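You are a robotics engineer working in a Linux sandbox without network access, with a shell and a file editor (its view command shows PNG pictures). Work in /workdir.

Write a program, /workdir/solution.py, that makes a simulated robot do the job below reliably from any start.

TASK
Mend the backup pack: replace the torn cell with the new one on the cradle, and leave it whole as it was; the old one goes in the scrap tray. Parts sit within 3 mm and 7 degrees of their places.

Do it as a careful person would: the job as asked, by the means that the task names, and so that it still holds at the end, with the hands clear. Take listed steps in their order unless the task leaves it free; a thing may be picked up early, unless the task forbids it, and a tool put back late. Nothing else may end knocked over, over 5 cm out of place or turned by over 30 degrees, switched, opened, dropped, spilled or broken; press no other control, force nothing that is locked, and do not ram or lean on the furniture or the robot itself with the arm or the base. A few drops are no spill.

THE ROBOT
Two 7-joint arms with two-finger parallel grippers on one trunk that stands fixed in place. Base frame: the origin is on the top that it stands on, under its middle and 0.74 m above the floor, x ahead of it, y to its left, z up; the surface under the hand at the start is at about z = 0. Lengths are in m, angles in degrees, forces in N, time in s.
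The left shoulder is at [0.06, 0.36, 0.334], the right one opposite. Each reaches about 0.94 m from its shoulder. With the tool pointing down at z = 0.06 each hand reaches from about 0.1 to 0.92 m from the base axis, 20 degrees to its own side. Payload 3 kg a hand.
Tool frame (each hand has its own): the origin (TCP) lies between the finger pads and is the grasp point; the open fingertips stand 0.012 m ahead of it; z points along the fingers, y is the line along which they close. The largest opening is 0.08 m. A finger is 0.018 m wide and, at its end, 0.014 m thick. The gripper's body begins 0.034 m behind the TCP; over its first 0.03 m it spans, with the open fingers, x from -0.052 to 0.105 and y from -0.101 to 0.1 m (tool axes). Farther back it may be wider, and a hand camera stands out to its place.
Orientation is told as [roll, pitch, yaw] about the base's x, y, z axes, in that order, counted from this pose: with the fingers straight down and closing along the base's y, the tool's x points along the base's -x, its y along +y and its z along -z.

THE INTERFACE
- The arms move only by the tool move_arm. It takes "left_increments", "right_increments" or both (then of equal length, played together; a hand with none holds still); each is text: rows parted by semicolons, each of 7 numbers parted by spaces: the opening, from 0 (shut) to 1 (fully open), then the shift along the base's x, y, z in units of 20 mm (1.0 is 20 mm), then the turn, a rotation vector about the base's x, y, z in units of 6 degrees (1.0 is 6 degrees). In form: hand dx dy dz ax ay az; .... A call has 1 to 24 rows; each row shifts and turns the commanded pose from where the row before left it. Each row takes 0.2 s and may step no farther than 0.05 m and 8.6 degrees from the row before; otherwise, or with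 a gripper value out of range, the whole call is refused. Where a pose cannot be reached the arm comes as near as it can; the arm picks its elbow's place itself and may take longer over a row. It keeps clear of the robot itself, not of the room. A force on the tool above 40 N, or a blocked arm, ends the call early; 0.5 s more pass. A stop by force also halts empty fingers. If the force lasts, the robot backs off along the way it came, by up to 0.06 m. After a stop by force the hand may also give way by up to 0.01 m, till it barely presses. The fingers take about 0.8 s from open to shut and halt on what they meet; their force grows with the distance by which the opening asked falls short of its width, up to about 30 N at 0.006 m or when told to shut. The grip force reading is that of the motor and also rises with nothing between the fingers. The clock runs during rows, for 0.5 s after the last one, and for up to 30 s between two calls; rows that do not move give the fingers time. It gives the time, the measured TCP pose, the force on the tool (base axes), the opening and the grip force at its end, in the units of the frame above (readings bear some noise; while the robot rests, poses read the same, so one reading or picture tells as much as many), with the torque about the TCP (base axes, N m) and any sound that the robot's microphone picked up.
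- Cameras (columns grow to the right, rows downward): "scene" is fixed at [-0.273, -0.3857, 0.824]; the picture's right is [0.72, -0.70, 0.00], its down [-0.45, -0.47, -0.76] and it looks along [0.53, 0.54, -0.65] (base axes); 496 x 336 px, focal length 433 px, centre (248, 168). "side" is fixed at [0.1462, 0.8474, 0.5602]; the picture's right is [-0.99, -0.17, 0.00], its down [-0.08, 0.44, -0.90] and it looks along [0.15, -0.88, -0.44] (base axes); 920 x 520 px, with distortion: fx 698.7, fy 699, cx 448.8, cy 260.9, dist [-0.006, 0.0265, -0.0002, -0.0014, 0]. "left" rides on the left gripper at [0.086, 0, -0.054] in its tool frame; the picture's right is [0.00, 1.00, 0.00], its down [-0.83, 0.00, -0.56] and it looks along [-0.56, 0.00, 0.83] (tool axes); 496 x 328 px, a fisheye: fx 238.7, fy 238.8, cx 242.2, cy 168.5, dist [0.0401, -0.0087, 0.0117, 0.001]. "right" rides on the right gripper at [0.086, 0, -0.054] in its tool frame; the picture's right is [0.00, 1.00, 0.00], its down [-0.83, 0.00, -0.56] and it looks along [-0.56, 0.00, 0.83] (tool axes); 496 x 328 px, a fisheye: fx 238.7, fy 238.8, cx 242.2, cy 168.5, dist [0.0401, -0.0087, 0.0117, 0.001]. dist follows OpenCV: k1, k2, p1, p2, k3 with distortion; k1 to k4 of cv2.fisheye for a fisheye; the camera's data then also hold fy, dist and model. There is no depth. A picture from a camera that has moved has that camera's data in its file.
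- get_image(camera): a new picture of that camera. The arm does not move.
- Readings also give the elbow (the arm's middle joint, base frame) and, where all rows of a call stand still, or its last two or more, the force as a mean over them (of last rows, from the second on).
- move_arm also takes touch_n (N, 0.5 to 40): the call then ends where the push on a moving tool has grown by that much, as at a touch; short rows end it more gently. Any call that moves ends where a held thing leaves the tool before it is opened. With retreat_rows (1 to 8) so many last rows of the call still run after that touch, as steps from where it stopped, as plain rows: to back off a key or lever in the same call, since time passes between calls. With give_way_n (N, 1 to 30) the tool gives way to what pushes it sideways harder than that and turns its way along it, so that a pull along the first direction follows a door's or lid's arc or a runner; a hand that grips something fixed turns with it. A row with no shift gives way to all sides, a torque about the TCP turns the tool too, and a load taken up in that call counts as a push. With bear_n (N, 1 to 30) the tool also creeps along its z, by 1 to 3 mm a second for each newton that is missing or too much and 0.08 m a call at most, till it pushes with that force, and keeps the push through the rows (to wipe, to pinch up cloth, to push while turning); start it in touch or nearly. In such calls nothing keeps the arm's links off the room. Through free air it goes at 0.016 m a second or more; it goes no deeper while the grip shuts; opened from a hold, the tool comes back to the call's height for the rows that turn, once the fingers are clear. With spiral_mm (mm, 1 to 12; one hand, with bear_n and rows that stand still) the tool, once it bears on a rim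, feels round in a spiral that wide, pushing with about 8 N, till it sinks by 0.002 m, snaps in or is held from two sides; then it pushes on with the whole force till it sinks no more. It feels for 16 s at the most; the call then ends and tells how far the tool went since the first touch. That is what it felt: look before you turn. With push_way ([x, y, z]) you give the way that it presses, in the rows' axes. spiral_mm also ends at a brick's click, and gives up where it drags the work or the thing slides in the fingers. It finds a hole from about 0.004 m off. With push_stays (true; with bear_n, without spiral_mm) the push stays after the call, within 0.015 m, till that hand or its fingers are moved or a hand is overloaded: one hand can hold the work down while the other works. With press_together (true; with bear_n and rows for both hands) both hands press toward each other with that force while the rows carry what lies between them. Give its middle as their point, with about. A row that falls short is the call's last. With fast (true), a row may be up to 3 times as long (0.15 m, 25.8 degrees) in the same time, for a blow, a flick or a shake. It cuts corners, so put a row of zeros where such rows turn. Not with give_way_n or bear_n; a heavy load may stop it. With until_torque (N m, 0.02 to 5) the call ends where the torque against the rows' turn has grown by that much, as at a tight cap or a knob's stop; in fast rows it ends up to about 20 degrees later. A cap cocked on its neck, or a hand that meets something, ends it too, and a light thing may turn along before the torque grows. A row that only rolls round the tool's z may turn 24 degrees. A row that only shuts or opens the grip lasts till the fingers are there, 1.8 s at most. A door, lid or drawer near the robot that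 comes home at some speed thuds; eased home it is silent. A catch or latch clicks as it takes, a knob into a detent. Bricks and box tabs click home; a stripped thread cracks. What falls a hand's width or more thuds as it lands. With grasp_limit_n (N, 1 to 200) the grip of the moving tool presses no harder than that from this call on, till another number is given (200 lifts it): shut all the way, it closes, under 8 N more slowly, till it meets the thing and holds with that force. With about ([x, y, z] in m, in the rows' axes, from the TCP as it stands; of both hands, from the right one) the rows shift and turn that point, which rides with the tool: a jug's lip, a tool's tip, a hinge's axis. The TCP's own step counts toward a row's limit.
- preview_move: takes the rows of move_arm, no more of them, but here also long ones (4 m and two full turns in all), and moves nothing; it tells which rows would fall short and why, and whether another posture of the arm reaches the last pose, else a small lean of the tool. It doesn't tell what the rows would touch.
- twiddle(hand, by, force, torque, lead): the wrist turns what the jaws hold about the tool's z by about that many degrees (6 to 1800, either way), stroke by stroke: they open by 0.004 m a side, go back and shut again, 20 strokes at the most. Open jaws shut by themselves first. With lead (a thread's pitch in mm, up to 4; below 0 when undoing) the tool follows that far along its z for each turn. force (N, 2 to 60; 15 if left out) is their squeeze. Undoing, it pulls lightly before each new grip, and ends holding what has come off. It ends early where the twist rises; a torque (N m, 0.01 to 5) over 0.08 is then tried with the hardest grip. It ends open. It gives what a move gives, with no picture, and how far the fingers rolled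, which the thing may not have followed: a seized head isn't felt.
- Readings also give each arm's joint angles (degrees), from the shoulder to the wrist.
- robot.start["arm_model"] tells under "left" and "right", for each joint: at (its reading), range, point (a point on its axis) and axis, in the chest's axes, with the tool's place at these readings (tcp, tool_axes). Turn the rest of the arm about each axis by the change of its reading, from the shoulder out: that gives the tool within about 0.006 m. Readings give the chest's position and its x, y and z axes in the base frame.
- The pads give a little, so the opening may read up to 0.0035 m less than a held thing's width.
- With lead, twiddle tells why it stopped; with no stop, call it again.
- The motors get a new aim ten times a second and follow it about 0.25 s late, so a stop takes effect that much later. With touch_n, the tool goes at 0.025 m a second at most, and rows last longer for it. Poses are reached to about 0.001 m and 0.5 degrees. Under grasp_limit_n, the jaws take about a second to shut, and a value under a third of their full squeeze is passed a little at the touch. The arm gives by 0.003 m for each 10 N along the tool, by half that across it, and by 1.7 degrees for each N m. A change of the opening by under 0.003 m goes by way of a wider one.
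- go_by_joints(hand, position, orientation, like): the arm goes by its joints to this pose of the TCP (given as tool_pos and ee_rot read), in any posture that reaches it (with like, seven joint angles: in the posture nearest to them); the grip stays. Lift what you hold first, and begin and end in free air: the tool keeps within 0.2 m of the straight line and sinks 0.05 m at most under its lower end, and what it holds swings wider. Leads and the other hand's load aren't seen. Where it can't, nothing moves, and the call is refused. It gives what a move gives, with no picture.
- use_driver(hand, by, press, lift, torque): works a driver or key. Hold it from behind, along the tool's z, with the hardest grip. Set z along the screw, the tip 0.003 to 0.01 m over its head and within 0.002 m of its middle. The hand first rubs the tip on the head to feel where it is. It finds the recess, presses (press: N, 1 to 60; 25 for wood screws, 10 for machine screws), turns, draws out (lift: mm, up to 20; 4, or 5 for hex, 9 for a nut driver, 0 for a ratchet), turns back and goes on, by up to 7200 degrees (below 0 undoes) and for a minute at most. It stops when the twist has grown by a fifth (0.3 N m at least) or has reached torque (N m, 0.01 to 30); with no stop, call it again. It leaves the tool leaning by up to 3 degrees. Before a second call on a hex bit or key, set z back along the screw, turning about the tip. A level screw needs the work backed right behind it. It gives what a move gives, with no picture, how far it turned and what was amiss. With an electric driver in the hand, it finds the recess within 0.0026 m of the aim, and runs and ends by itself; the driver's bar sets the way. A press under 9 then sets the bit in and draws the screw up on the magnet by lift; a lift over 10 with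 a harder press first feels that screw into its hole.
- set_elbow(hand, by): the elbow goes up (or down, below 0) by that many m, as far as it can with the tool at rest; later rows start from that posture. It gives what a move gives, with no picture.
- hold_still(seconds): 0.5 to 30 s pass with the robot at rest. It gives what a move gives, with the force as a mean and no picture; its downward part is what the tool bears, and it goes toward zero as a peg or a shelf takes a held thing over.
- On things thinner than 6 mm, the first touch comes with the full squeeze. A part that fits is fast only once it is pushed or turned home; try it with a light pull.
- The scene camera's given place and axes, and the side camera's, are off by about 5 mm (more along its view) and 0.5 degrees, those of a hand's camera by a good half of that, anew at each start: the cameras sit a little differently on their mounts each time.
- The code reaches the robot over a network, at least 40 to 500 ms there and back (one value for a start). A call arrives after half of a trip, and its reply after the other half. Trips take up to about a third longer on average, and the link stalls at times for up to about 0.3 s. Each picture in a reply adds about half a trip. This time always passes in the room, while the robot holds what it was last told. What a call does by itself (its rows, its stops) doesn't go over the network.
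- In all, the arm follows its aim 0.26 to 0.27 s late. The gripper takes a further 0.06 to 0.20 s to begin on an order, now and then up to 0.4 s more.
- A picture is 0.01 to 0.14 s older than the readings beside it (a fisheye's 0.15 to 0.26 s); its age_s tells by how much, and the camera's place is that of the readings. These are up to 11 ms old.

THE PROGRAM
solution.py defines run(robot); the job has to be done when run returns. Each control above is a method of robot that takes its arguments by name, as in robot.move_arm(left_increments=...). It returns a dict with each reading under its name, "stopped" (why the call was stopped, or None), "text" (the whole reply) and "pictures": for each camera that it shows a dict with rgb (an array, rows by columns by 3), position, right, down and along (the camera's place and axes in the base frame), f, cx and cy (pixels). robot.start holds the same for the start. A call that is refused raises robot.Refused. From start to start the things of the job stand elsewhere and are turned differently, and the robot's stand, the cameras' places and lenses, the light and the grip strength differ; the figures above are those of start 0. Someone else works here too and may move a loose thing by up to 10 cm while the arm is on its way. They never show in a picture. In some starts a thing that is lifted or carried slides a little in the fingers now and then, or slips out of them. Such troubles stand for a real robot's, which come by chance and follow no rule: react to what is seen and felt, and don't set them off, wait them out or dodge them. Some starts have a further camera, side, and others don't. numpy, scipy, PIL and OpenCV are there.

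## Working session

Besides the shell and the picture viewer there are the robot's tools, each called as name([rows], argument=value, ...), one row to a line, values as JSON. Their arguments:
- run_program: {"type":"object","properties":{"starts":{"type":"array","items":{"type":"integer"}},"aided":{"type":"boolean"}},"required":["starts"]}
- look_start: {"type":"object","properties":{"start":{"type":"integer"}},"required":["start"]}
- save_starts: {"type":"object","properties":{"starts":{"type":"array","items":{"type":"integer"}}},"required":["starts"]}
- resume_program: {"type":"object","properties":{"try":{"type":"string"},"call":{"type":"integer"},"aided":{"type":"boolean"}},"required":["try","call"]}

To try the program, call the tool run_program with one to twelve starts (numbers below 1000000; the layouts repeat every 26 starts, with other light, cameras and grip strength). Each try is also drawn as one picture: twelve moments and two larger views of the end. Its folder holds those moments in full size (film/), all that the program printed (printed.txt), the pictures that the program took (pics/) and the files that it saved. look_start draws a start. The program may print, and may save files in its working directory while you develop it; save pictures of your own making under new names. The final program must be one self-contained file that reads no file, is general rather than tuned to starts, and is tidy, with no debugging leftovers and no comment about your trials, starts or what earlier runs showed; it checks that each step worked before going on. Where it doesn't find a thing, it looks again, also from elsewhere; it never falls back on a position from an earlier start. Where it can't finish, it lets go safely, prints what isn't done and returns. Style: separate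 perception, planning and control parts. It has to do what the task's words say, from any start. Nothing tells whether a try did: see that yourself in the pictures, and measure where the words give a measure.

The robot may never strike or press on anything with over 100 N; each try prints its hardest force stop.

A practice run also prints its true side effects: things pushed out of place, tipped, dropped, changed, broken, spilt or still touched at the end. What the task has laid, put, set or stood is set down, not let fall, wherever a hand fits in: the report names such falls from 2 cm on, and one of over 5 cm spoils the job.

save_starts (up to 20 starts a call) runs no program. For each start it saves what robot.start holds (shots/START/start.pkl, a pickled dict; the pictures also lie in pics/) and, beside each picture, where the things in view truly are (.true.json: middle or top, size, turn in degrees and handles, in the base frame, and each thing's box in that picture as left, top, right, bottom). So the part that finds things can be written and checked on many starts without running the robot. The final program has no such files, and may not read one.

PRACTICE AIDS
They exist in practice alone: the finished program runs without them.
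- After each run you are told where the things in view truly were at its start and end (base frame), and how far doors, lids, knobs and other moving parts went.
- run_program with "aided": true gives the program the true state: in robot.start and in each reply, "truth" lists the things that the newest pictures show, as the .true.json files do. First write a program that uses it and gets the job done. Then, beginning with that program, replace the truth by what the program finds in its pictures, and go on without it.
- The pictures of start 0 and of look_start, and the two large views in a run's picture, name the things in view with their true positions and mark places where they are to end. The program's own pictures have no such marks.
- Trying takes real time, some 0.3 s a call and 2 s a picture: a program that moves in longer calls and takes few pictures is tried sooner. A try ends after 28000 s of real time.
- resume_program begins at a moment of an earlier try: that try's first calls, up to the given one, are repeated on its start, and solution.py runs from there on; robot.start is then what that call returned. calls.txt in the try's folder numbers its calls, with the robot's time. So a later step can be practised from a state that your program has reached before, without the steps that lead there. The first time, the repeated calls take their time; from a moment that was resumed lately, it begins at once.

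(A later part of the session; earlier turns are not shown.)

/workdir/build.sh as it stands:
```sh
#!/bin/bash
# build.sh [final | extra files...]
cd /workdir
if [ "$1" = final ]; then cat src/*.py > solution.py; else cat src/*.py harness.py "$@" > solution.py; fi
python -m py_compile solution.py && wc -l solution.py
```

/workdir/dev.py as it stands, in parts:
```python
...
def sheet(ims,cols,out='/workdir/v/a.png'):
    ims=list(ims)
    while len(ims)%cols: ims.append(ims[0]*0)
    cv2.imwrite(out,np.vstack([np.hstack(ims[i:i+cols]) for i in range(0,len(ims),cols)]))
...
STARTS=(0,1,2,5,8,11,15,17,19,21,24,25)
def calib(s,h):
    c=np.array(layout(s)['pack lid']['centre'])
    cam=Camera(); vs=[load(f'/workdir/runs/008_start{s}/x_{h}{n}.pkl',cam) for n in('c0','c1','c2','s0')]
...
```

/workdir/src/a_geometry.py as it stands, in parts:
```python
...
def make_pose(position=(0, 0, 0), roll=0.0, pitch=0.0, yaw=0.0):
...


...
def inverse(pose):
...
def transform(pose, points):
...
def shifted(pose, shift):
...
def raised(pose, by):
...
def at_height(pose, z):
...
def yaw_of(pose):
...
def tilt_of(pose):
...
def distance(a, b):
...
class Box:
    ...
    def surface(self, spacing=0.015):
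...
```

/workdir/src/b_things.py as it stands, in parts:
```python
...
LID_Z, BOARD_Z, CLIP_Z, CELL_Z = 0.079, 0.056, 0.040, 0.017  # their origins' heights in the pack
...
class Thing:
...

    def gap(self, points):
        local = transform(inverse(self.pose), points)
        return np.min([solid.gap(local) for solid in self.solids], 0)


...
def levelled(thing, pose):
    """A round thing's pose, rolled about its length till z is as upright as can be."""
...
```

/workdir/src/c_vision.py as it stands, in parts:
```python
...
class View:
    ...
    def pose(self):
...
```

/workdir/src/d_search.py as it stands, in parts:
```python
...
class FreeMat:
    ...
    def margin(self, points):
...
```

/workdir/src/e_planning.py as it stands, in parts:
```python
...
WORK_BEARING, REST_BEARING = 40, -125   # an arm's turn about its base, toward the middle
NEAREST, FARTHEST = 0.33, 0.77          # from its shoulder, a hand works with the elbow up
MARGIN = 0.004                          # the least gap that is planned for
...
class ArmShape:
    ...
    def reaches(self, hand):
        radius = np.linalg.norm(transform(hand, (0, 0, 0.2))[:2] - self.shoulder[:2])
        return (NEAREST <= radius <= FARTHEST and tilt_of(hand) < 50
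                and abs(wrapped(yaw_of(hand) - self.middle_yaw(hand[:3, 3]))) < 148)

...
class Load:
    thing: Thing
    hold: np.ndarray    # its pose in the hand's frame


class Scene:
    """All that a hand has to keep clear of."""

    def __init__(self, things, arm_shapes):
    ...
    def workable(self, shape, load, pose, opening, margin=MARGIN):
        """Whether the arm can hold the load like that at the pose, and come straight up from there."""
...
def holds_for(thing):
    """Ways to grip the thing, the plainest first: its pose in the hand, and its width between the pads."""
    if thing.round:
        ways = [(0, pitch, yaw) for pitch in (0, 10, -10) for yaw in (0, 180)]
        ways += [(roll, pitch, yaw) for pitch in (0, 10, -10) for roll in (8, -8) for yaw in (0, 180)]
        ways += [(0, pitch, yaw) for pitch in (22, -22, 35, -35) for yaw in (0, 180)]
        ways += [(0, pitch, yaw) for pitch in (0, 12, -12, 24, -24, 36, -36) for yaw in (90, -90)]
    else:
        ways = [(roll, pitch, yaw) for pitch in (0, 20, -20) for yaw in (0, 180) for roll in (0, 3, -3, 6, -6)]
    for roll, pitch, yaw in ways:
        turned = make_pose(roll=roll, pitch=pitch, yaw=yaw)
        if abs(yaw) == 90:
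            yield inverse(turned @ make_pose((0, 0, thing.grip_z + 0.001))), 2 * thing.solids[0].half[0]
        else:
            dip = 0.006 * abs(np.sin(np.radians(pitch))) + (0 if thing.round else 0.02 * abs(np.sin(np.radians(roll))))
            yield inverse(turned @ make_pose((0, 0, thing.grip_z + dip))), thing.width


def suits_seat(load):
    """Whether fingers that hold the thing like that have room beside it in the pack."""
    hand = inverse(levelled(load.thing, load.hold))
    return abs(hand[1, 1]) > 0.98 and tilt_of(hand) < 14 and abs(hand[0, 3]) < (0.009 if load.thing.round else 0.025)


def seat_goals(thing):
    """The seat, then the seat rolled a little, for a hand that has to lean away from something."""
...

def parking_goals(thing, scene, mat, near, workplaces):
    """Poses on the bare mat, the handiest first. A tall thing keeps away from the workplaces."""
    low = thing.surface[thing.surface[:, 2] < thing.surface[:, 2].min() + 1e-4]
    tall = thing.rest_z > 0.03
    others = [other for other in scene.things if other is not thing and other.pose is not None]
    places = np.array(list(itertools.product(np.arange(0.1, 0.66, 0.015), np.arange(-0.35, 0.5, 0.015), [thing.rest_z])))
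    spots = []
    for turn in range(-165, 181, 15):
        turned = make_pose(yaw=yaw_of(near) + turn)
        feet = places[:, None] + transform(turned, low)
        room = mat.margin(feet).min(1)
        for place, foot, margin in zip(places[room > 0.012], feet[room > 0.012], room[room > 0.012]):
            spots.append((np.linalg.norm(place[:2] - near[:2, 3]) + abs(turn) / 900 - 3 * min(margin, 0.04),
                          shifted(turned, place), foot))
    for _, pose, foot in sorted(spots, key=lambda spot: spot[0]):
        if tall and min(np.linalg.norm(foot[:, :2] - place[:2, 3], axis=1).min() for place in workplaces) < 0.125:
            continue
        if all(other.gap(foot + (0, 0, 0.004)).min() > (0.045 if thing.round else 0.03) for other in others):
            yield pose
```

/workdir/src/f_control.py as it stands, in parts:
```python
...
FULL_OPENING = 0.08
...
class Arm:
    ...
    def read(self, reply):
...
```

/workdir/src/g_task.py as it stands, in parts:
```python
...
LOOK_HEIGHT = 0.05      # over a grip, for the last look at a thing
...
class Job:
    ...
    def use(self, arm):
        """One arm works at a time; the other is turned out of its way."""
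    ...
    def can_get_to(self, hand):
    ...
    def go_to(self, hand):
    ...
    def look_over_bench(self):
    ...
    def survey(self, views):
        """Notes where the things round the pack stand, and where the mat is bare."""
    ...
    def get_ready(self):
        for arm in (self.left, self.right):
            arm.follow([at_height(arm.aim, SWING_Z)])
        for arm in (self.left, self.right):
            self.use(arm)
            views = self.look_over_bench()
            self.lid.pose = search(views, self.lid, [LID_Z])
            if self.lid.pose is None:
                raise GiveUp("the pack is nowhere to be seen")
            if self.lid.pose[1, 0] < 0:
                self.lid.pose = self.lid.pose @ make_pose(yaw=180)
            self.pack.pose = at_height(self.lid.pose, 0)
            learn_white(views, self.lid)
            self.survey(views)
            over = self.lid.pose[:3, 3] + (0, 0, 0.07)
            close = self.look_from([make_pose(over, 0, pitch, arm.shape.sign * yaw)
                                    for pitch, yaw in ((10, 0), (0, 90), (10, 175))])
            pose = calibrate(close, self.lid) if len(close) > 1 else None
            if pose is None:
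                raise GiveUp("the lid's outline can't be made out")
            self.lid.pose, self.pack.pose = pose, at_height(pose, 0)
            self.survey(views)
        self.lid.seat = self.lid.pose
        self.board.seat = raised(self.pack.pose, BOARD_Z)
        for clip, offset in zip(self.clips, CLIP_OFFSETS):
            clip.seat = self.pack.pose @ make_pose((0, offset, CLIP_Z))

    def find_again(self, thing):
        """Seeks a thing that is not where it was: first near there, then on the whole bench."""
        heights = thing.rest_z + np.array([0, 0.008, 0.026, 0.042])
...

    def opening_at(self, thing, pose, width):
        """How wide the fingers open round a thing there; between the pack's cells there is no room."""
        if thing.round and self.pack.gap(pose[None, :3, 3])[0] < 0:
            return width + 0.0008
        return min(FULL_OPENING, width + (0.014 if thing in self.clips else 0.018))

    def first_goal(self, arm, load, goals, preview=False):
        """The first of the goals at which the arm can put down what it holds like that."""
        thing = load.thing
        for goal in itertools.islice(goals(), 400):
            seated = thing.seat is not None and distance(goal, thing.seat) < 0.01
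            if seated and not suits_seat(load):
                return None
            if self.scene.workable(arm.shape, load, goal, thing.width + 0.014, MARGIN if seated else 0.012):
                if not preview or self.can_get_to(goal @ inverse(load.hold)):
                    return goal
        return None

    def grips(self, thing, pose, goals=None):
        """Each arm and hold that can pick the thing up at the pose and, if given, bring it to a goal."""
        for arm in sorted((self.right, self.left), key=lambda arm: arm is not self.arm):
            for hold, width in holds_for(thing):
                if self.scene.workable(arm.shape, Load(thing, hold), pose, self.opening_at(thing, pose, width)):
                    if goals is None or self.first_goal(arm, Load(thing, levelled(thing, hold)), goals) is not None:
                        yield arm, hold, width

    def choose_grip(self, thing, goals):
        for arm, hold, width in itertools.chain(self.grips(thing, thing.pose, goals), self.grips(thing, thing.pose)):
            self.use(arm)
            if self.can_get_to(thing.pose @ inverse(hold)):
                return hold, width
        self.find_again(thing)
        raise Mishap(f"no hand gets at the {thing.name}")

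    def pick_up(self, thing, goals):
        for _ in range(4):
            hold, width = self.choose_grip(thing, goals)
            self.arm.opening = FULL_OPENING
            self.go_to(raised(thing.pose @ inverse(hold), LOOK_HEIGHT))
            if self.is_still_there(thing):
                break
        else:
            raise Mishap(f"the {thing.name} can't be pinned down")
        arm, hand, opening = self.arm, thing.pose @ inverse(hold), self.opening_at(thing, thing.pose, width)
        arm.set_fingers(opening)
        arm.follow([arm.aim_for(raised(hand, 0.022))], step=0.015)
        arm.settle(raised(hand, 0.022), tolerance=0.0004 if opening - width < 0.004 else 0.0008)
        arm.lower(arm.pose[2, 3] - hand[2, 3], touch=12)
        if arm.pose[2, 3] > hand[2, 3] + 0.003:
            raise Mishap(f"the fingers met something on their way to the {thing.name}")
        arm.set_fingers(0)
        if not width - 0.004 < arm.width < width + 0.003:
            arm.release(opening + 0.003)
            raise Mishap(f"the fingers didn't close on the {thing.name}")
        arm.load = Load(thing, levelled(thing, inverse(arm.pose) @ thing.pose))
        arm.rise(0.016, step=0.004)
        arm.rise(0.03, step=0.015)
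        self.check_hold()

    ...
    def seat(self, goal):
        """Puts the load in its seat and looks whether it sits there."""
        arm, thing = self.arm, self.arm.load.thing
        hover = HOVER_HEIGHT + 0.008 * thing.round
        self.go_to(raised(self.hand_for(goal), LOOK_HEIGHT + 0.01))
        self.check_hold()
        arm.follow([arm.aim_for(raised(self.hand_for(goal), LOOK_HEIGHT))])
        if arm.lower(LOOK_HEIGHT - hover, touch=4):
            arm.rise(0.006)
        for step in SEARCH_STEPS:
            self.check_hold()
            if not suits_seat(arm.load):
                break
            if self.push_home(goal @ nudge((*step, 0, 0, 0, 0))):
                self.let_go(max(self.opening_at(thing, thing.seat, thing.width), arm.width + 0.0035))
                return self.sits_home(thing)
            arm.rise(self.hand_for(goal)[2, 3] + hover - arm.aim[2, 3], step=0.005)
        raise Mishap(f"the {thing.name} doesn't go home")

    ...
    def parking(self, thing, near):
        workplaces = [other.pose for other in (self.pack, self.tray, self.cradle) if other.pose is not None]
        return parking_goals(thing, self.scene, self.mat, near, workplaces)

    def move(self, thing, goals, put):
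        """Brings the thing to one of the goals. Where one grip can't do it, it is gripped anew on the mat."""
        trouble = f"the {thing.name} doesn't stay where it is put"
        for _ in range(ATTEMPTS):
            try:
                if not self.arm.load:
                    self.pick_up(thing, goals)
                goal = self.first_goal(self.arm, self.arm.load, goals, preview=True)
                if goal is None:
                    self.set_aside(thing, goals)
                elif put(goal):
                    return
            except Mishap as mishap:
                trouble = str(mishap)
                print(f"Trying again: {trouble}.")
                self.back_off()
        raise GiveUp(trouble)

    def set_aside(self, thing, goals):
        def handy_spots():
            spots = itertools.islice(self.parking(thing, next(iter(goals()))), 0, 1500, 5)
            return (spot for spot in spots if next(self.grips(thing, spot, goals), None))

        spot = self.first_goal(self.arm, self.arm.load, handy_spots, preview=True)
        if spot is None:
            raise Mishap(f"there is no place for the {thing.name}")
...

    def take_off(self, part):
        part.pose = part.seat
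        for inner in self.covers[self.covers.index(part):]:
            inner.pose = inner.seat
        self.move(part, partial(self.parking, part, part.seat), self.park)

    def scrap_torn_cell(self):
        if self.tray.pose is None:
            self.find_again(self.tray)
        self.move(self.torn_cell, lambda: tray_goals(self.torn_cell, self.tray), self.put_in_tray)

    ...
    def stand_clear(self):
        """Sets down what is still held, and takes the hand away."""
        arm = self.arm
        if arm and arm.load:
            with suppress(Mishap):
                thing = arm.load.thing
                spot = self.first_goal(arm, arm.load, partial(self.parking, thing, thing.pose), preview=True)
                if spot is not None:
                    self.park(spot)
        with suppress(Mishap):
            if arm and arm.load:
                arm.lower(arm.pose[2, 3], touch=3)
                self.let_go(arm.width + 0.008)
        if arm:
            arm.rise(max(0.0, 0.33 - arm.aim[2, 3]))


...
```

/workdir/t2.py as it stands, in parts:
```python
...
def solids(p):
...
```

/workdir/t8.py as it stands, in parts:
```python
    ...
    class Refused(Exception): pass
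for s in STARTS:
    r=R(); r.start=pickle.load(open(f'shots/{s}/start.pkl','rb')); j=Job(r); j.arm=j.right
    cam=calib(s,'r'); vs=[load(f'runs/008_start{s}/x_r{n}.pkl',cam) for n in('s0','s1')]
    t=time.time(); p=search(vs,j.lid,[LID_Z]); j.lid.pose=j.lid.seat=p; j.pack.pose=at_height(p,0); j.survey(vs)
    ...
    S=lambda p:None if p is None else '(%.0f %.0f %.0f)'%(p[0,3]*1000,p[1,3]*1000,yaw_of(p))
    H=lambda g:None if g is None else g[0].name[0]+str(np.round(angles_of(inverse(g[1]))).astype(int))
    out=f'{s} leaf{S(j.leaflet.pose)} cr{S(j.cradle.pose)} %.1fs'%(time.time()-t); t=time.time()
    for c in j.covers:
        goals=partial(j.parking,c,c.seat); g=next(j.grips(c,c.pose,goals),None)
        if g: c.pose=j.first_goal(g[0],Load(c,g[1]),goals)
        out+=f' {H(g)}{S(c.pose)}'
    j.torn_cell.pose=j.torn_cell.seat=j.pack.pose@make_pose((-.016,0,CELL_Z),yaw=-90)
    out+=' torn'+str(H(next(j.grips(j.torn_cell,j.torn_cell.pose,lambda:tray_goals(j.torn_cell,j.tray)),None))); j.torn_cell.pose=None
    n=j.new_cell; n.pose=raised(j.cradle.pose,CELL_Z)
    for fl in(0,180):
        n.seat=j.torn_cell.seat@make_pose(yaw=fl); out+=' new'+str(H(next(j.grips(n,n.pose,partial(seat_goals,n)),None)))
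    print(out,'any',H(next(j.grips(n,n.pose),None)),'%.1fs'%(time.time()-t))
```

```bash
cd /workdir && python - <<'EOF'
s=open('src/e_planning.py').read()
s=s.replace('''        radius = np.linalg.norm(transform(hand, (0, 0, 0.2))[:2] - self.shoulder[:2])
        return (NEAREST <= radius <= FARTHEST and tilt_of(hand) < 50
''','''        tips, wrist = np.linalg.norm((transform(hand, [(0, 0, 0), (0, 0, 0.2)]) - self.shoulder)[:, :2], axis=1)
        return (NEAREST <= min(tips + 0.03, wrist) and wrist <= FARTHEST and tilt_of(hand) < 50
''')
i=s.index('def parking_goals')
s=s[:i]+'''def parking_goals(thing, scene, mat, shape, near, workplaces):
    """Poses on the bare mat in the arm's reach, the handiest first. A tall thing keeps away from the workplaces."""
    places = np.array(list(itertools.product(np.arange(0.1, 0.66, 0.015), np.arange(-0.4, 0.5, 0.02), [thing.rest_z])))
    radii = np.linalg.norm((places - shape.shoulder)[:, :2], axis=1)
    places = places[(radii > NEAREST + 0.02) & (radii < FARTHEST - 0.02)]
    underside = thing.surface[thing.surface[:, 2] < thing.surface[:, 2].min() + 1e-4] + (0, 0, 0.004)
    spots = []
    for turn in range(-150, 181, 30):
        turned = make_pose(yaw=yaw_of(near) + turn)
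        feet = places[:, None] + transform(turned, underside)
        room = mat.margin(feet).min(1) + 0.018
        middles, feet, room = places[room > 0.03], feet[room > 0.03], room[room > 0.03]
        for other in scene.things:
            if other is not thing and other.pose is not None:
                room = np.minimum(room, other.gap(feet).min(1))
        for workplace in workplaces if thing.rest_z > 0.03 else ():
            room = np.minimum(room, np.linalg.norm(feet[..., :2] - workplace[:2, 3], axis=-1).min(1) - 0.095)
        spots += [(np.linalg.norm(middle[:2] - near[:2, 3]) + abs(turn) / 900 - 3 * min(gap, 0.055), shifted(turned, middle))
                  for middle, gap in zip(middles, room) if gap > 0.03]
    return [pose for _, pose in sorted(spots, key=lambda spot: spot[0])]
'''
s=s.replace('''def suits_seat''','''def squared(thing, hold):
    """The hold once the pads have turned the thing square to them and into their middle."""
    axes = np.hstack([hold[:3, :3], -hold[:3, :3]]).T
    result = hold.copy()
    result[:3, :3] = Rotation.align_vectors([(0, 1, 0)], [axes[axes[:, 1].argmax()]])[0].as_matrix() @ hold[:3, :3]
    result[1, 3] = 0
    return levelled(thing, result)


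def suits_seat''')
open('src/e_planning.py','w').write(s)
s=open('src/g_task.py').read()
s=s.replace("for goal in itertools.islice(goals(), 400):","for goal in goals:")
s=s.replace('''        for arm in sorted((self.right, self.left), key=lambda arm: arm is not self.arm):
            for hold, width in holds_for(thing):
                if self.scene.workable(arm.shape, Load(thing, hold), pose, self.opening_at(thing, pose, width)):
                    if goals is None or self.first_goal(arm, Load(thing, levelled(thing, hold)), goals) is not None:
                        yield arm, hold, width
''','''        arms = sorted((self.right, self.left), key=lambda arm: arm is not self.arm)
        for arm, (hold, width) in itertools.product(arms, holds_for(thing)):
            load = Load(thing, hold)
            if thing.is_in_seat(pose) and not suits_seat(load):
                continue
            if self.scene.workable(arm.shape, load, pose, self.opening_at(thing, pose, width)):
                if goals is None or self.first_goal(arm, Load(thing, squared(thing, hold)), goals) is not None:
                    yield arm, hold, width
''')
s=s.replace("seated = thing.seat is not None and distance(goal, thing.seat) < 0.01","seated = thing.is_in_seat(goal)")
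s=s.replace("self.grips(thing, thing.pose, goals), self","self.grips(thing, thing.pose, goals()), self")
s=s.replace("Load(thing, levelled(thing, inverse(arm.pose) @ thing.pose))","Load(thing, squared(thing, inverse(arm.pose) @ thing.pose))")
s=s.replace("parking_goals(thing, self.scene, self.mat, near, workplaces)","parking_goals(thing, self.scene, self.mat, self.right.shape, near, workplaces)")
s=s.replace("self.first_goal(self.arm, self.arm.load, goals, preview=True)","self.first_goal(self.arm, self.arm.load, goals(), preview=True)").replace("self.set_aside(thing, goals)","self.set_aside(thing, goals())")
s=s.replace('''        def handy_spots():
            spots = itertools.islice(self.parking(thing, next(iter(goals()))), 0, 1500, 5)
            return (spot for spot in spots if next(self.grips(thing, spot, goals), None))

        spot = self.first_goal(self.arm, self.arm.load, handy_spots, preview=True)
''','''        arm = self.arm
        spots = (spot for spot in self.parking(thing, thing.seat)
                 if self.first_goal(arm, arm.load, [spot]) is not None and next(self.grips(thing, spot, goals), None))
        spot = self.first_goal(arm, arm.load, spots, preview=True)
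''')
s=s.replace("partial(self.parking, thing, thing.pose), preview","self.parking(thing, thing.pose), preview")
s=s.replace("load, goal, thing.width + 0.014,","load, goal, load.width() + 0.014,")
s=s.replace('''        part.pose = part.seat
        for inner in self.covers[self.covers.index(part):]:
            inner.pose = inner.seat
''','')
s=s.replace('''            clip.seat = self.pack.pose @ make_pose((0, offset, CLIP_Z))
''','''            clip.seat = self.pack.pose @ make_pose((0, offset, CLIP_Z))
        for part in self.covers:
            part.pose = part.seat
''')
open('src/g_task.py','w').write(s)
s=open('src/e_planning.py').read()
s=s.replace('''    hold: np.ndarray    # its pose in the hand's frame
''','''    hold: np.ndarray    # its pose in the hand's frame

    def width(self):
        by_the_ends = abs(self.hold[1, 0]) > 0.7
        return 2 * self.thing.solids[0].half[0] if by_the_ends else self.thing.width
''')
s=s.replace('''the plainest first: its pose in the hand, and its width between the pads."""''','''the plainest first, each as its pose in the hand."""''')
i=s.index("        turned = make_pose(roll=roll, pitch=pitch, yaw=yaw)"); j=s.index('def squared')
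s=s[:i]+'''        dip = (0.006 * abs(pitch) + (0 if thing.round else 0.02 * abs(roll))) * np.pi / 180  # of the fingers' corners
        yield inverse(make_pose(roll=roll, pitch=pitch, yaw=yaw) @ make_pose((0, 0, thing.grip_z + dip)))


'''+s[j:]
open('src/e_planning.py','w').write(s)
s=open('src/g_task.py').read()
s=s.replace("for arm, (hold, width) in itertools","for arm, hold in itertools").replace("self.opening_at(thing, pose, width)):","self.opening_at(load, pose)):").replace("yield arm, hold, width","yield arm, load")
s=s.replace('''    def opening_at(self, thing, pose, width):
        """How wide the fingers open round a thing there; between the pack's cells there is no room."""
        if thing.round and self.pack.gap(pose[None, :3, 3])[0] < 0:
            return width + 0.0008
        return min(FULL_OPENING, width + (0.014 if thing in self.clips else 0.018))
''','''    def opening_at(self, load, pose):
        """How wide the fingers open round a thing there; between the pack's cells there is no room."""
        if load.thing.round and load.thing.is_in_seat(pose):
            return load.width() + 0.0008
        return min(FULL_OPENING, load.width() + 0.014)
''')
s=s.replace("load.width() + 0.014, MARGIN","self.opening_at(load, goal), MARGIN")
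s=s.replace('''        for arm, hold, width in itertools.chain''','''        for arm, load in itertools.chain''').replace('''            if self.can_get_to(thing.pose @ inverse(hold)):
                return hold, width''','''            if self.can_get_to(thing.pose @ inverse(load.hold)):
                return load''')
s=s.replace("hold, width = self.choose_grip(thing, goals)","load = self.choose_grip(thing, goals)").replace("self.go_to(raised(thing.pose @ inverse(hold), LOOK_HEIGHT))","self.go_to(raised(thing.pose @ inverse(load.hold), LOOK_HEIGHT))")
s=s.replace("        arm, hand, opening = self.arm, thing.pose @ inverse(hold), self.opening_at(thing, thing.pose, width)\n","        arm, hand = self.arm, thing.pose @ inverse(load.hold)\n        width, opening = load.width(), self.opening_at(load, thing.pose)\n")
s=s.replace("self.opening_at(thing, thing.seat, thing.width)","self.opening_at(arm.load, goal)")
open('src/g_task.py','w').write(s)
s=open('src/b_things.py').read()
s=s.replace('''    def gap(self, points):
        local''','''    def is_in_seat(self, pose):
        return self.seat is not None and distance(pose, self.seat) < 0.008

    def gap(self, points):
        local''')
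open('src/b_things.py','w').write(s)
s=open('t8.py').read()
s=s.replace("inverse(g[1])","inverse(g[1].hold)").replace("goals=partial(j.parking,c,c.seat)","goals=j.parking(c,c.seat)").replace("Load(c,g[1])","g[1]").replace("lambda:tray_goals","tray_goals").replace("partial(seat_goals,n)","seat_goals(n)")
open('t8.py','w').write(s)
EOF
python t8.py; ./build.sh
```

```text
0 leaf(443 127 -8) cr(155 165 172) 0.8s r[0 0 0](340 260 90) r[0 0 0](385 -200 90) r[0 0 0](175 0 90) r[0 0 0](460 -200 90) tornl[0 0 0] newr[0 0 0] newr[0 0 0] any r[0 0 0] 0.7s
1 leaf(444 -54 0) cr(288 207 164) 0.8s None(348 -30 90) r[0 0 0](175 -20 90) None(326 -30 90) None(370 -30 90) tornNone newNone newNone any r[0 0 0] 1.2s
2 leaf(420 133 -12) cr(111 163 153) 0.8s r[0 0 0](310 280 90) r[0 0 0](385 -200 90) r[0 0 0](190 20 90) r[0 0 0](460 -200 90) tornl[0 0 0] newr[  0 -10   0] newr[  0 -10   0] any r[  0 -10   0] 0.6s
5 leaf(433 -17 -17) cr(136 224 33) 0.8s r[0 0 0](340 280 90) r[0 0 0](175 140 30) r[0 0 0](190 0 90) None(321 20 90) tornl[0 0 0] newNone newNone any r[ 0  0 90] 1.2s
8 leaf(426 -8 3) cr(197 249 163) 0.9s r[0 0 0](370 320 120) r[0 0 0](205 20 90) r[0 0 0](220 160 0) None(370 20 90) tornr[ 0 10  0] newr[0 0 0] newNone any r[0 0 0] 0.7s
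11 leaf(372 121 -9) cr(134 127 3) 0.8s r[0 0 0](280 320 90) r[0 0 0](385 -220 90) None(226 19 90) None(270 19 90) tornl[0 0 0] newr[0 0 0] newr[0 0 0] any r[0 0 0] 1.1s
15 leaf(442 -139 -2) cr(376 223 27) 0.9s r[0 0 0](145 100 90) r[0 0 0](505 220 90) r[0 0 0](235 -40 90) r[0 0 0](265 240 90) tornl[0 0 0] newr[0 0 0] newr[0 0 0] any r[0 0 0] 0.8s
17 leaf(342 63 -5) cr(92 121 159) 0.9s r[0 0 0](265 280 90) r[0 0 0](415 -280 150) None(226 -29 90) None(270 -29 90) tornl[0 0 0] newNone newNone any r[  0  24 -90] 0.9s
19 leaf(352 -147 -2) cr(107 145 36) 0.9s r[0 0 0](355 220 90) r[0 0 0](520 200 90) r[0 0 0](175 220 120) None(270 -30 90) tornl[0 0 0] newr[ 0 10  0] newr[ 0 10  0] any r[ 0 10  0] 1.7s
21 leaf(459 -127 1) cr(149 69 28) 0.9s r[0 0 0](355 240 90) r[0 0 0](520 220 90) r[0 0 0](235 -40 90) r[0 0 0](175 180 150) tornl[0 0 0] newr[  0   0 180] newr[  0   0 180] any r[  0   0 180] 1.1s
24 leaf(485 75 -18) cr(207 174 174) 0.8s r[0 0 0](385 300 150) r[0 0 0](190 20 90) r[0 0 0](220 280 150) None(370 70 90) tornr[0 0 0] newr[0 0 0] newr[0 0 0] any r[0 0 0] 0.8s
25 leaf(414 238 6) cr(264 364 31) 0.8s r[0 0 0](445 -100 91) r[0 0 0](160 120 91) r[0 0 0](625 -80 91) None(320 120 91) tornr[0 0 0] newr[8 0 0] newr[8 0 0] any r[8 0 0] 1.2s
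1444 solution.py
```

```bash
cd /workdir && python - <<'EOF'
s=open('src/e_planning.py').read()
i=s.index("        room = mat.margin(feet).min(1) + 0.018")
s=s[:i]+'''        room = mat.margin(feet).min(1) + 0.005
        middles, feet, room = places[room > 0.012], feet[room > 0.012], room[room > 0.012]
        for other in scene.things:
            if other is not thing and other.pose is not None:
                room = np.minimum(room, other.gap(feet).min(1))
        for place, radius in reserved:
            room = np.minimum(room, np.linalg.norm(feet[..., :2] - place[:2, 3], axis=-1).min(1) - radius)
        spots += [(np.linalg.norm(middle[:2] - near[:2, 3]) + abs(turn) / 900 - 5 * min(gap, 0.035), shifted(turned, middle))
                  for middle, gap in zip(middles, room) if gap > 0.012]
    return [pose for _, pose in sorted(spots, key=lambda spot: spot[0])]
'''
s=s.replace("shape, near, workplaces):","shape, near, reserved):").replace("the handiest first. A tall thing keeps away from the workplaces.","the handiest first, outside the reserved circles.")
s=s.replace("NEAREST, FARTHEST = 0.33, 0.77 ","NEAREST, FARTHEST = 0.33, 0.78 ")
open('src/e_planning.py','w').write(s)
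s=open('src/g_task.py').read()
s=s.replace('''        workplaces = [other.pose for other in (self.pack, self.tray, self.cradle) if other.pose is not None]
        return parking_goals(thing, self.scene, self.mat, self.right.shape, near, workplaces)
''','''        """Places to lay a thing that leave room for the fingers and, if it is tall, for the hand."""
        gripped = [(part.pose, part.width / 2 + 0.025) for part in self.covers if part is not thing]
        worked_at = [(other.pose, 0.085 if thing is self.lid else 0.05)
                     for other in (self.pack, self.tray, self.cradle) if other.pose is not None]
        return parking_goals(thing, self.scene, self.mat, self.right.shape, near, gripped + worked_at)
''').replace("MARGIN if seated else 0.012","MARGIN if seated else 0.009")
open('src/g_task.py','w').write(s)
s=open('t8.py').read()
s=s.replace("for s in STARTS:","ims=[]\nfor s in STARTS:")+'''    im=cv2.cvtColor(cv2.resize((np.clip(j.mat.room*20,0,120)+60*(j.mat.room>0)).astype(np.uint8),None,fx=2,fy=2),8)
    for th in j.scene.things:
        if th.pose is not None:
            p=((transform(th.pose,th.surface)[:,:2]-j.mat.low)/.0025)[:,::-1].astype(np.int32); cv2.polylines(im,[cv2.convexHull(p)],True,(0,255,255) if th in j.covers else (0,0,255),1)
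    im=im[::-1,::-1].copy(); cv2.putText(im,str(s),(5,20),0,.7,(0,255,0),2); ims.append(im)
sheet(ims,3)
'''
open('t8.py','w').write(s)
EOF
python t8.py | cut -d' ' -f1,9-
```

```text
0 r[0 0 0](340 260 90) r[0 0 0](175 0 90) r[0 0 0](370 -180 90) r[0 0 0](445 -200 90) tornl[0 0 0] newr[0 0 0] newr[0 0 0] any r[0 0 0] 0.7s
1 r[0 0 0](175 -20 90) r[0 0 0](175 200 90) r[0 0 0](385 200 90) r[0 0 0](445 280 120) tornl[0 0 0] newr[0 0 0] newr[0 0 0] any r[0 0 0] 0.7s
2 r[0 0 0](295 260 90) r[0 0 0](175 0 90) r[0 0 0](370 -180 90) r[0 0 0](445 -200 90) tornl[0 0 0] newr[  0 -10   0] newr[  0 -10   0] any r[  0 -10   0] 0.7s
5 r[0 0 0](310 260 90) r[0 0 0](175 20 90) r[0 0 0](160 140 30) r[0 0 0](475 260 60) tornl[0 0 0] newNone newNone any r[ 0  0 90] 1.0s
8 r[0 0 0](175 20 90) r[0 0 0](355 260 90) r[0 0 0](280 220 90) r[-6  0  0](430 300 90) tornr[ 0 10  0] newr[0 0 0] newNone any r[0 0 0] 0.7s
11 r[0 0 0](295 260 90) r[0 0 0](385 -220 90) r[0 0 0](460 -220 90) r[3 0 0]None tornl[0 0 0] newr[0 0 0] newr[0 0 0] any r[0 0 0] 1.1s
15 r[0 0 0](175 -20 90) r[0 0 0](265 180 90) r[0 0 0](475 200 90) r[0 0 0](550 200 90) tornl[0 0 0] newr[0 0 0] newr[0 0 0] any r[0 0 0] 0.9s
17 r[0 0 0](265 200 90) r[0 0 0](415 -280 150) None(226 -29 90) None(270 -29 90) tornl[0 0 0] newNone newNone any r[  0  24 -90] 2.3s
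19 r[0 0 0](340 200 90) r[0 0 0](505 200 90) r[0 0 0](175 220 120) r[3 0 0]None tornl[0 0 0] newr[ 0 10  0] newr[ 0 10  0] any r[ 0 10  0] 2.1s
21 r[0 0 0](355 220 90) r[0 0 0](235 -40 90) r[0 0 0](205 140 150) r[0 0 0](520 220 90) tornl[0 0 0] newr[  0   0 180] newr[  0   0 180] any r[  0   0 180] 1.2s
24 r[0 0 0](370 320 90) r[0 0 0](190 0 90) r[0 0 0](115 200 90) r[0 0 0](205 260 150) tornr[0 0 0] newr[0 0 0] newr[0 0 0] any r[0 0 0] 0.9s
25 r[0 0 0](130 160 91) r[0 0 0](370 -100 91) r[0 0 0](460 -80 91) r[0 0 0](535 -80 91) tornr[0 0 0] newr[8 0 0] newr[8 0 0] any r[8 0 0] 0.7s
```

View /workdir/v/a.png

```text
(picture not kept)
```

```bash
cd /workdir && python - <<'EOF'
s=open('src/g_task.py').read()
s=s.replace('''    def take_off(self, part):
        self.move(part, partial(self.parking, part, part.seat), self.park)
''','''    def thrifty_spot(self, parts, choices=25):
        """A place for the first of the parts that leaves places for all the others; None if none does."""
        part, *later = parts
        load, known, tried = Load(part, next(holds_for(part))), part.pose, []
        for spot in self.parking(part, self.pack.pose):
            if len(tried) == choices:
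                break
            if any(distance(spot, other) < 0.04 for other in tried) or self.first_goal(self.right, load, [spot]) is None:
                continue
            part.pose = spot
            leaves_room = not later or self.thrifty_spot(later, choices=1) is not None
            part.pose = known
            if leaves_room:
                return spot
            tried.append(spot)
        return None

    def take_off(self, part):
        spot = self.thrifty_spot(self.covers[self.covers.index(part):] + [self.new_cell])

        def goals():
            spots = self.parking(part, self.pack.pose)
            return sorted(spots, key=lambda other: spot is None or not np.allclose(other, spot))

        self.move(part, goals, self.park)
''')
s=s.replace('''        for arm in (self.left, self.right):
            self.use(arm)
            views = self.look_over_bench()''','''        overviews = []
        for arm in (self.left, self.right):
            self.use(arm)
            views = self.look_over_bench()
            overviews += views''').replace('''at_height(pose, 0)
            self.survey(views)''','''at_height(pose, 0)
        self.survey(overviews)''')
open('src/g_task.py','w').write(s)
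s=open('t8.py').read()
s=s.replace("for n in('s0','s1')]","for n in('s0','s1')]; cl=calib(s,'l'); vs+=[load(f'runs/008_start{s}/x_l{n}.pkl',cl) for n in('s0','s1')]")
s=s.replace("goals=j.parking(c,c.seat);","sp=j.thrifty_spot(j.covers[j.covers.index(c):]+[j.new_cell]); out+='!'*(sp is None); goals=j.parking(c,j.pack.pose) if sp is None else [sp];")
open('t8.py','w').write(s)
EOF
python t8.py | cut -d' ' -f1,8-; ./build.sh
```

```text
0 1.4s r[0 0 0](340 260 90) r[0 0 0](175 0 90) r[0 0 0](370 -180 90) r[0 0 0](445 -200 90) tornl[0 0 0] newr[0 0 0] newr[0 0 0] any r[0 0 0] 3.1s
1 1.5s r[0 0 0](175 -20 90) r[0 0 0](175 200 90) r[0 0 0](385 200 90) r[0 0 0](445 280 120) tornl[0 0 0] newr[0 0 0] newr[0 0 0] any r[0 0 0] 2.5s
2 1.4s r[0 0 0](295 260 90) r[0 0 0](175 0 90) r[0 0 0](385 -200 90) r[0 0 0](460 -200 90) tornl[0 0 0] newr[  0 -10   0] newr[8 0 0] any r[  0 -10   0] 2.6s
5 1.3s r[0 0 0](310 260 90) r[0 0 0](175 20 90) r[0 0 0](160 140 30) r[0 0 0](475 260 60) tornl[0 0 0] newNone newNone any r[ 0  0 90] 3.3s
8 1.3s r[0 0 0](175 -20 90) r[0 0 0](355 260 90) r[0 0 0](265 140 90) r[-6  0  0]None tornr[ 0 10  0] newr[0 0 0] newNone any r[0 0 0] 2.6s
11 1.5s r[0 0 0](295 260 90) r[0 0 0](385 -200 90) r[0 0 0](460 -220 90) r[0 0 0](535 -220 90) tornl[0 0 0] newr[0 0 0] newr[0 0 0] any r[0 0 0] 2.7s
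15 1.4s r[0 0 0](175 -20 90) r[0 0 0](265 180 90) r[0 0 0](445 160 60) r[0 0 0](175 200 90) tornl[0 0 0] newr[0 0 0] newr[0 0 0] any r[0 0 0] 3.0s
17 1.6s r[0 0 0](265 200 90) r[0 0 0](400 -260 90) r[0 0 0](475 -260 90) r[0 0 0](535 -280 90) tornl[0 0 0] newNone newNone any r[  0  24 -90] 3.2s
19 1.5s r[0 0 0](325 240 90) r[0 0 0](475 160 120) r[0 0 0](205 140 60) r[0 0 0](535 220 120) tornl[0 0 0] newr[ 0 10  0] newr[ 0 10  0] any r[ 0 10  0] 7.2s
21 1.3s r[0 0 0](355 220 90) r[0 0 0](235 -40 90) r[0 0 0](205 140 150) r[0 0 0](520 220 90) tornl[0 0 0] newr[  0   0 180] newr[  0   0 180] any r[  0   0 180] 3.9s
24 1.4s r[0 0 0](370 320 90) r[0 0 0](190 0 90) r[0 0 0](115 200 90) r[0 0 0](205 260 150) tornr[0 0 0] newr[0 0 0] newr[0 0 0] any r[0 0 0] 3.0s
25 1.4s r[0 0 0](130 140 90) r[0 0 0](370 -100 90) r[0 0 0](460 -80 90) r[0 0 0](235 280 -180) tornr[0 0 0] newr[8 0 0] newr[8 0 0] any r[8 0 0] 3.0s
1472 solution.py
```

run_program(starts=[0], aided=true)

```text
start 0: the program ran to its end; ended at 483 s after 322 calls; force stops 0; side effects: none; picture: runs/009_start0/film.png
truly, at the start (base frame, m): cell middle [0.157, 0.165, 0.017], turned -99.0 degrees; pack lid middle [0.298, 0.02, 0.049], turned -90.0 degrees; scrap top [0.253, -0.2, 0.004], turned -90.0 degrees; pack leaflet middle [0.537, 0.116, 0.133], turned -97.0 degrees; scrap tray middle [0.253, -0.2, 0.013], turned -90.0 degrees; thumb nut middle [0.433, -0.44, 0.007], turned -90.0 degrees
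truly, at the end (base frame, m): cell middle [0.298, 0.068, 0.017], turned -90.0 degrees; cell middle [0.299, 0.036, 0.017], turned -90.0 degrees; cell middle [0.298, 0.004, 0.017], turned -90.0 degrees; cell middle [0.299, -0.028, 0.017], turned -90.0 degrees; cell clip middle [0.276, 0.02, 0.032], turned -90.0 degrees; cell clip middle [0.32, 0.02, 0.032], turned -90.0 degrees; protection board middle [0.298, 0.02, 0.05], turned -90.0 degrees; pack lid middle [0.298, 0.02, 0.049], turned -90.0 degrees; torn cell middle [0.252, -0.201, 0.013], turned -90.0 degrees; scrap top [0.253, -0.2, 0.004], turned -90.0 degrees; pack leaflet middle [0.537, 0.116, 0.133], turned -97.0 degrees; cradle middle [0.158, 0.165, 0.008], turned -99.0 degrees; scrap tray middle [0.253, -0.2, 0.013], turned -90.0 degrees
The new cell is in, the pack is closed and the torn cell lies in the scrap tray.
```

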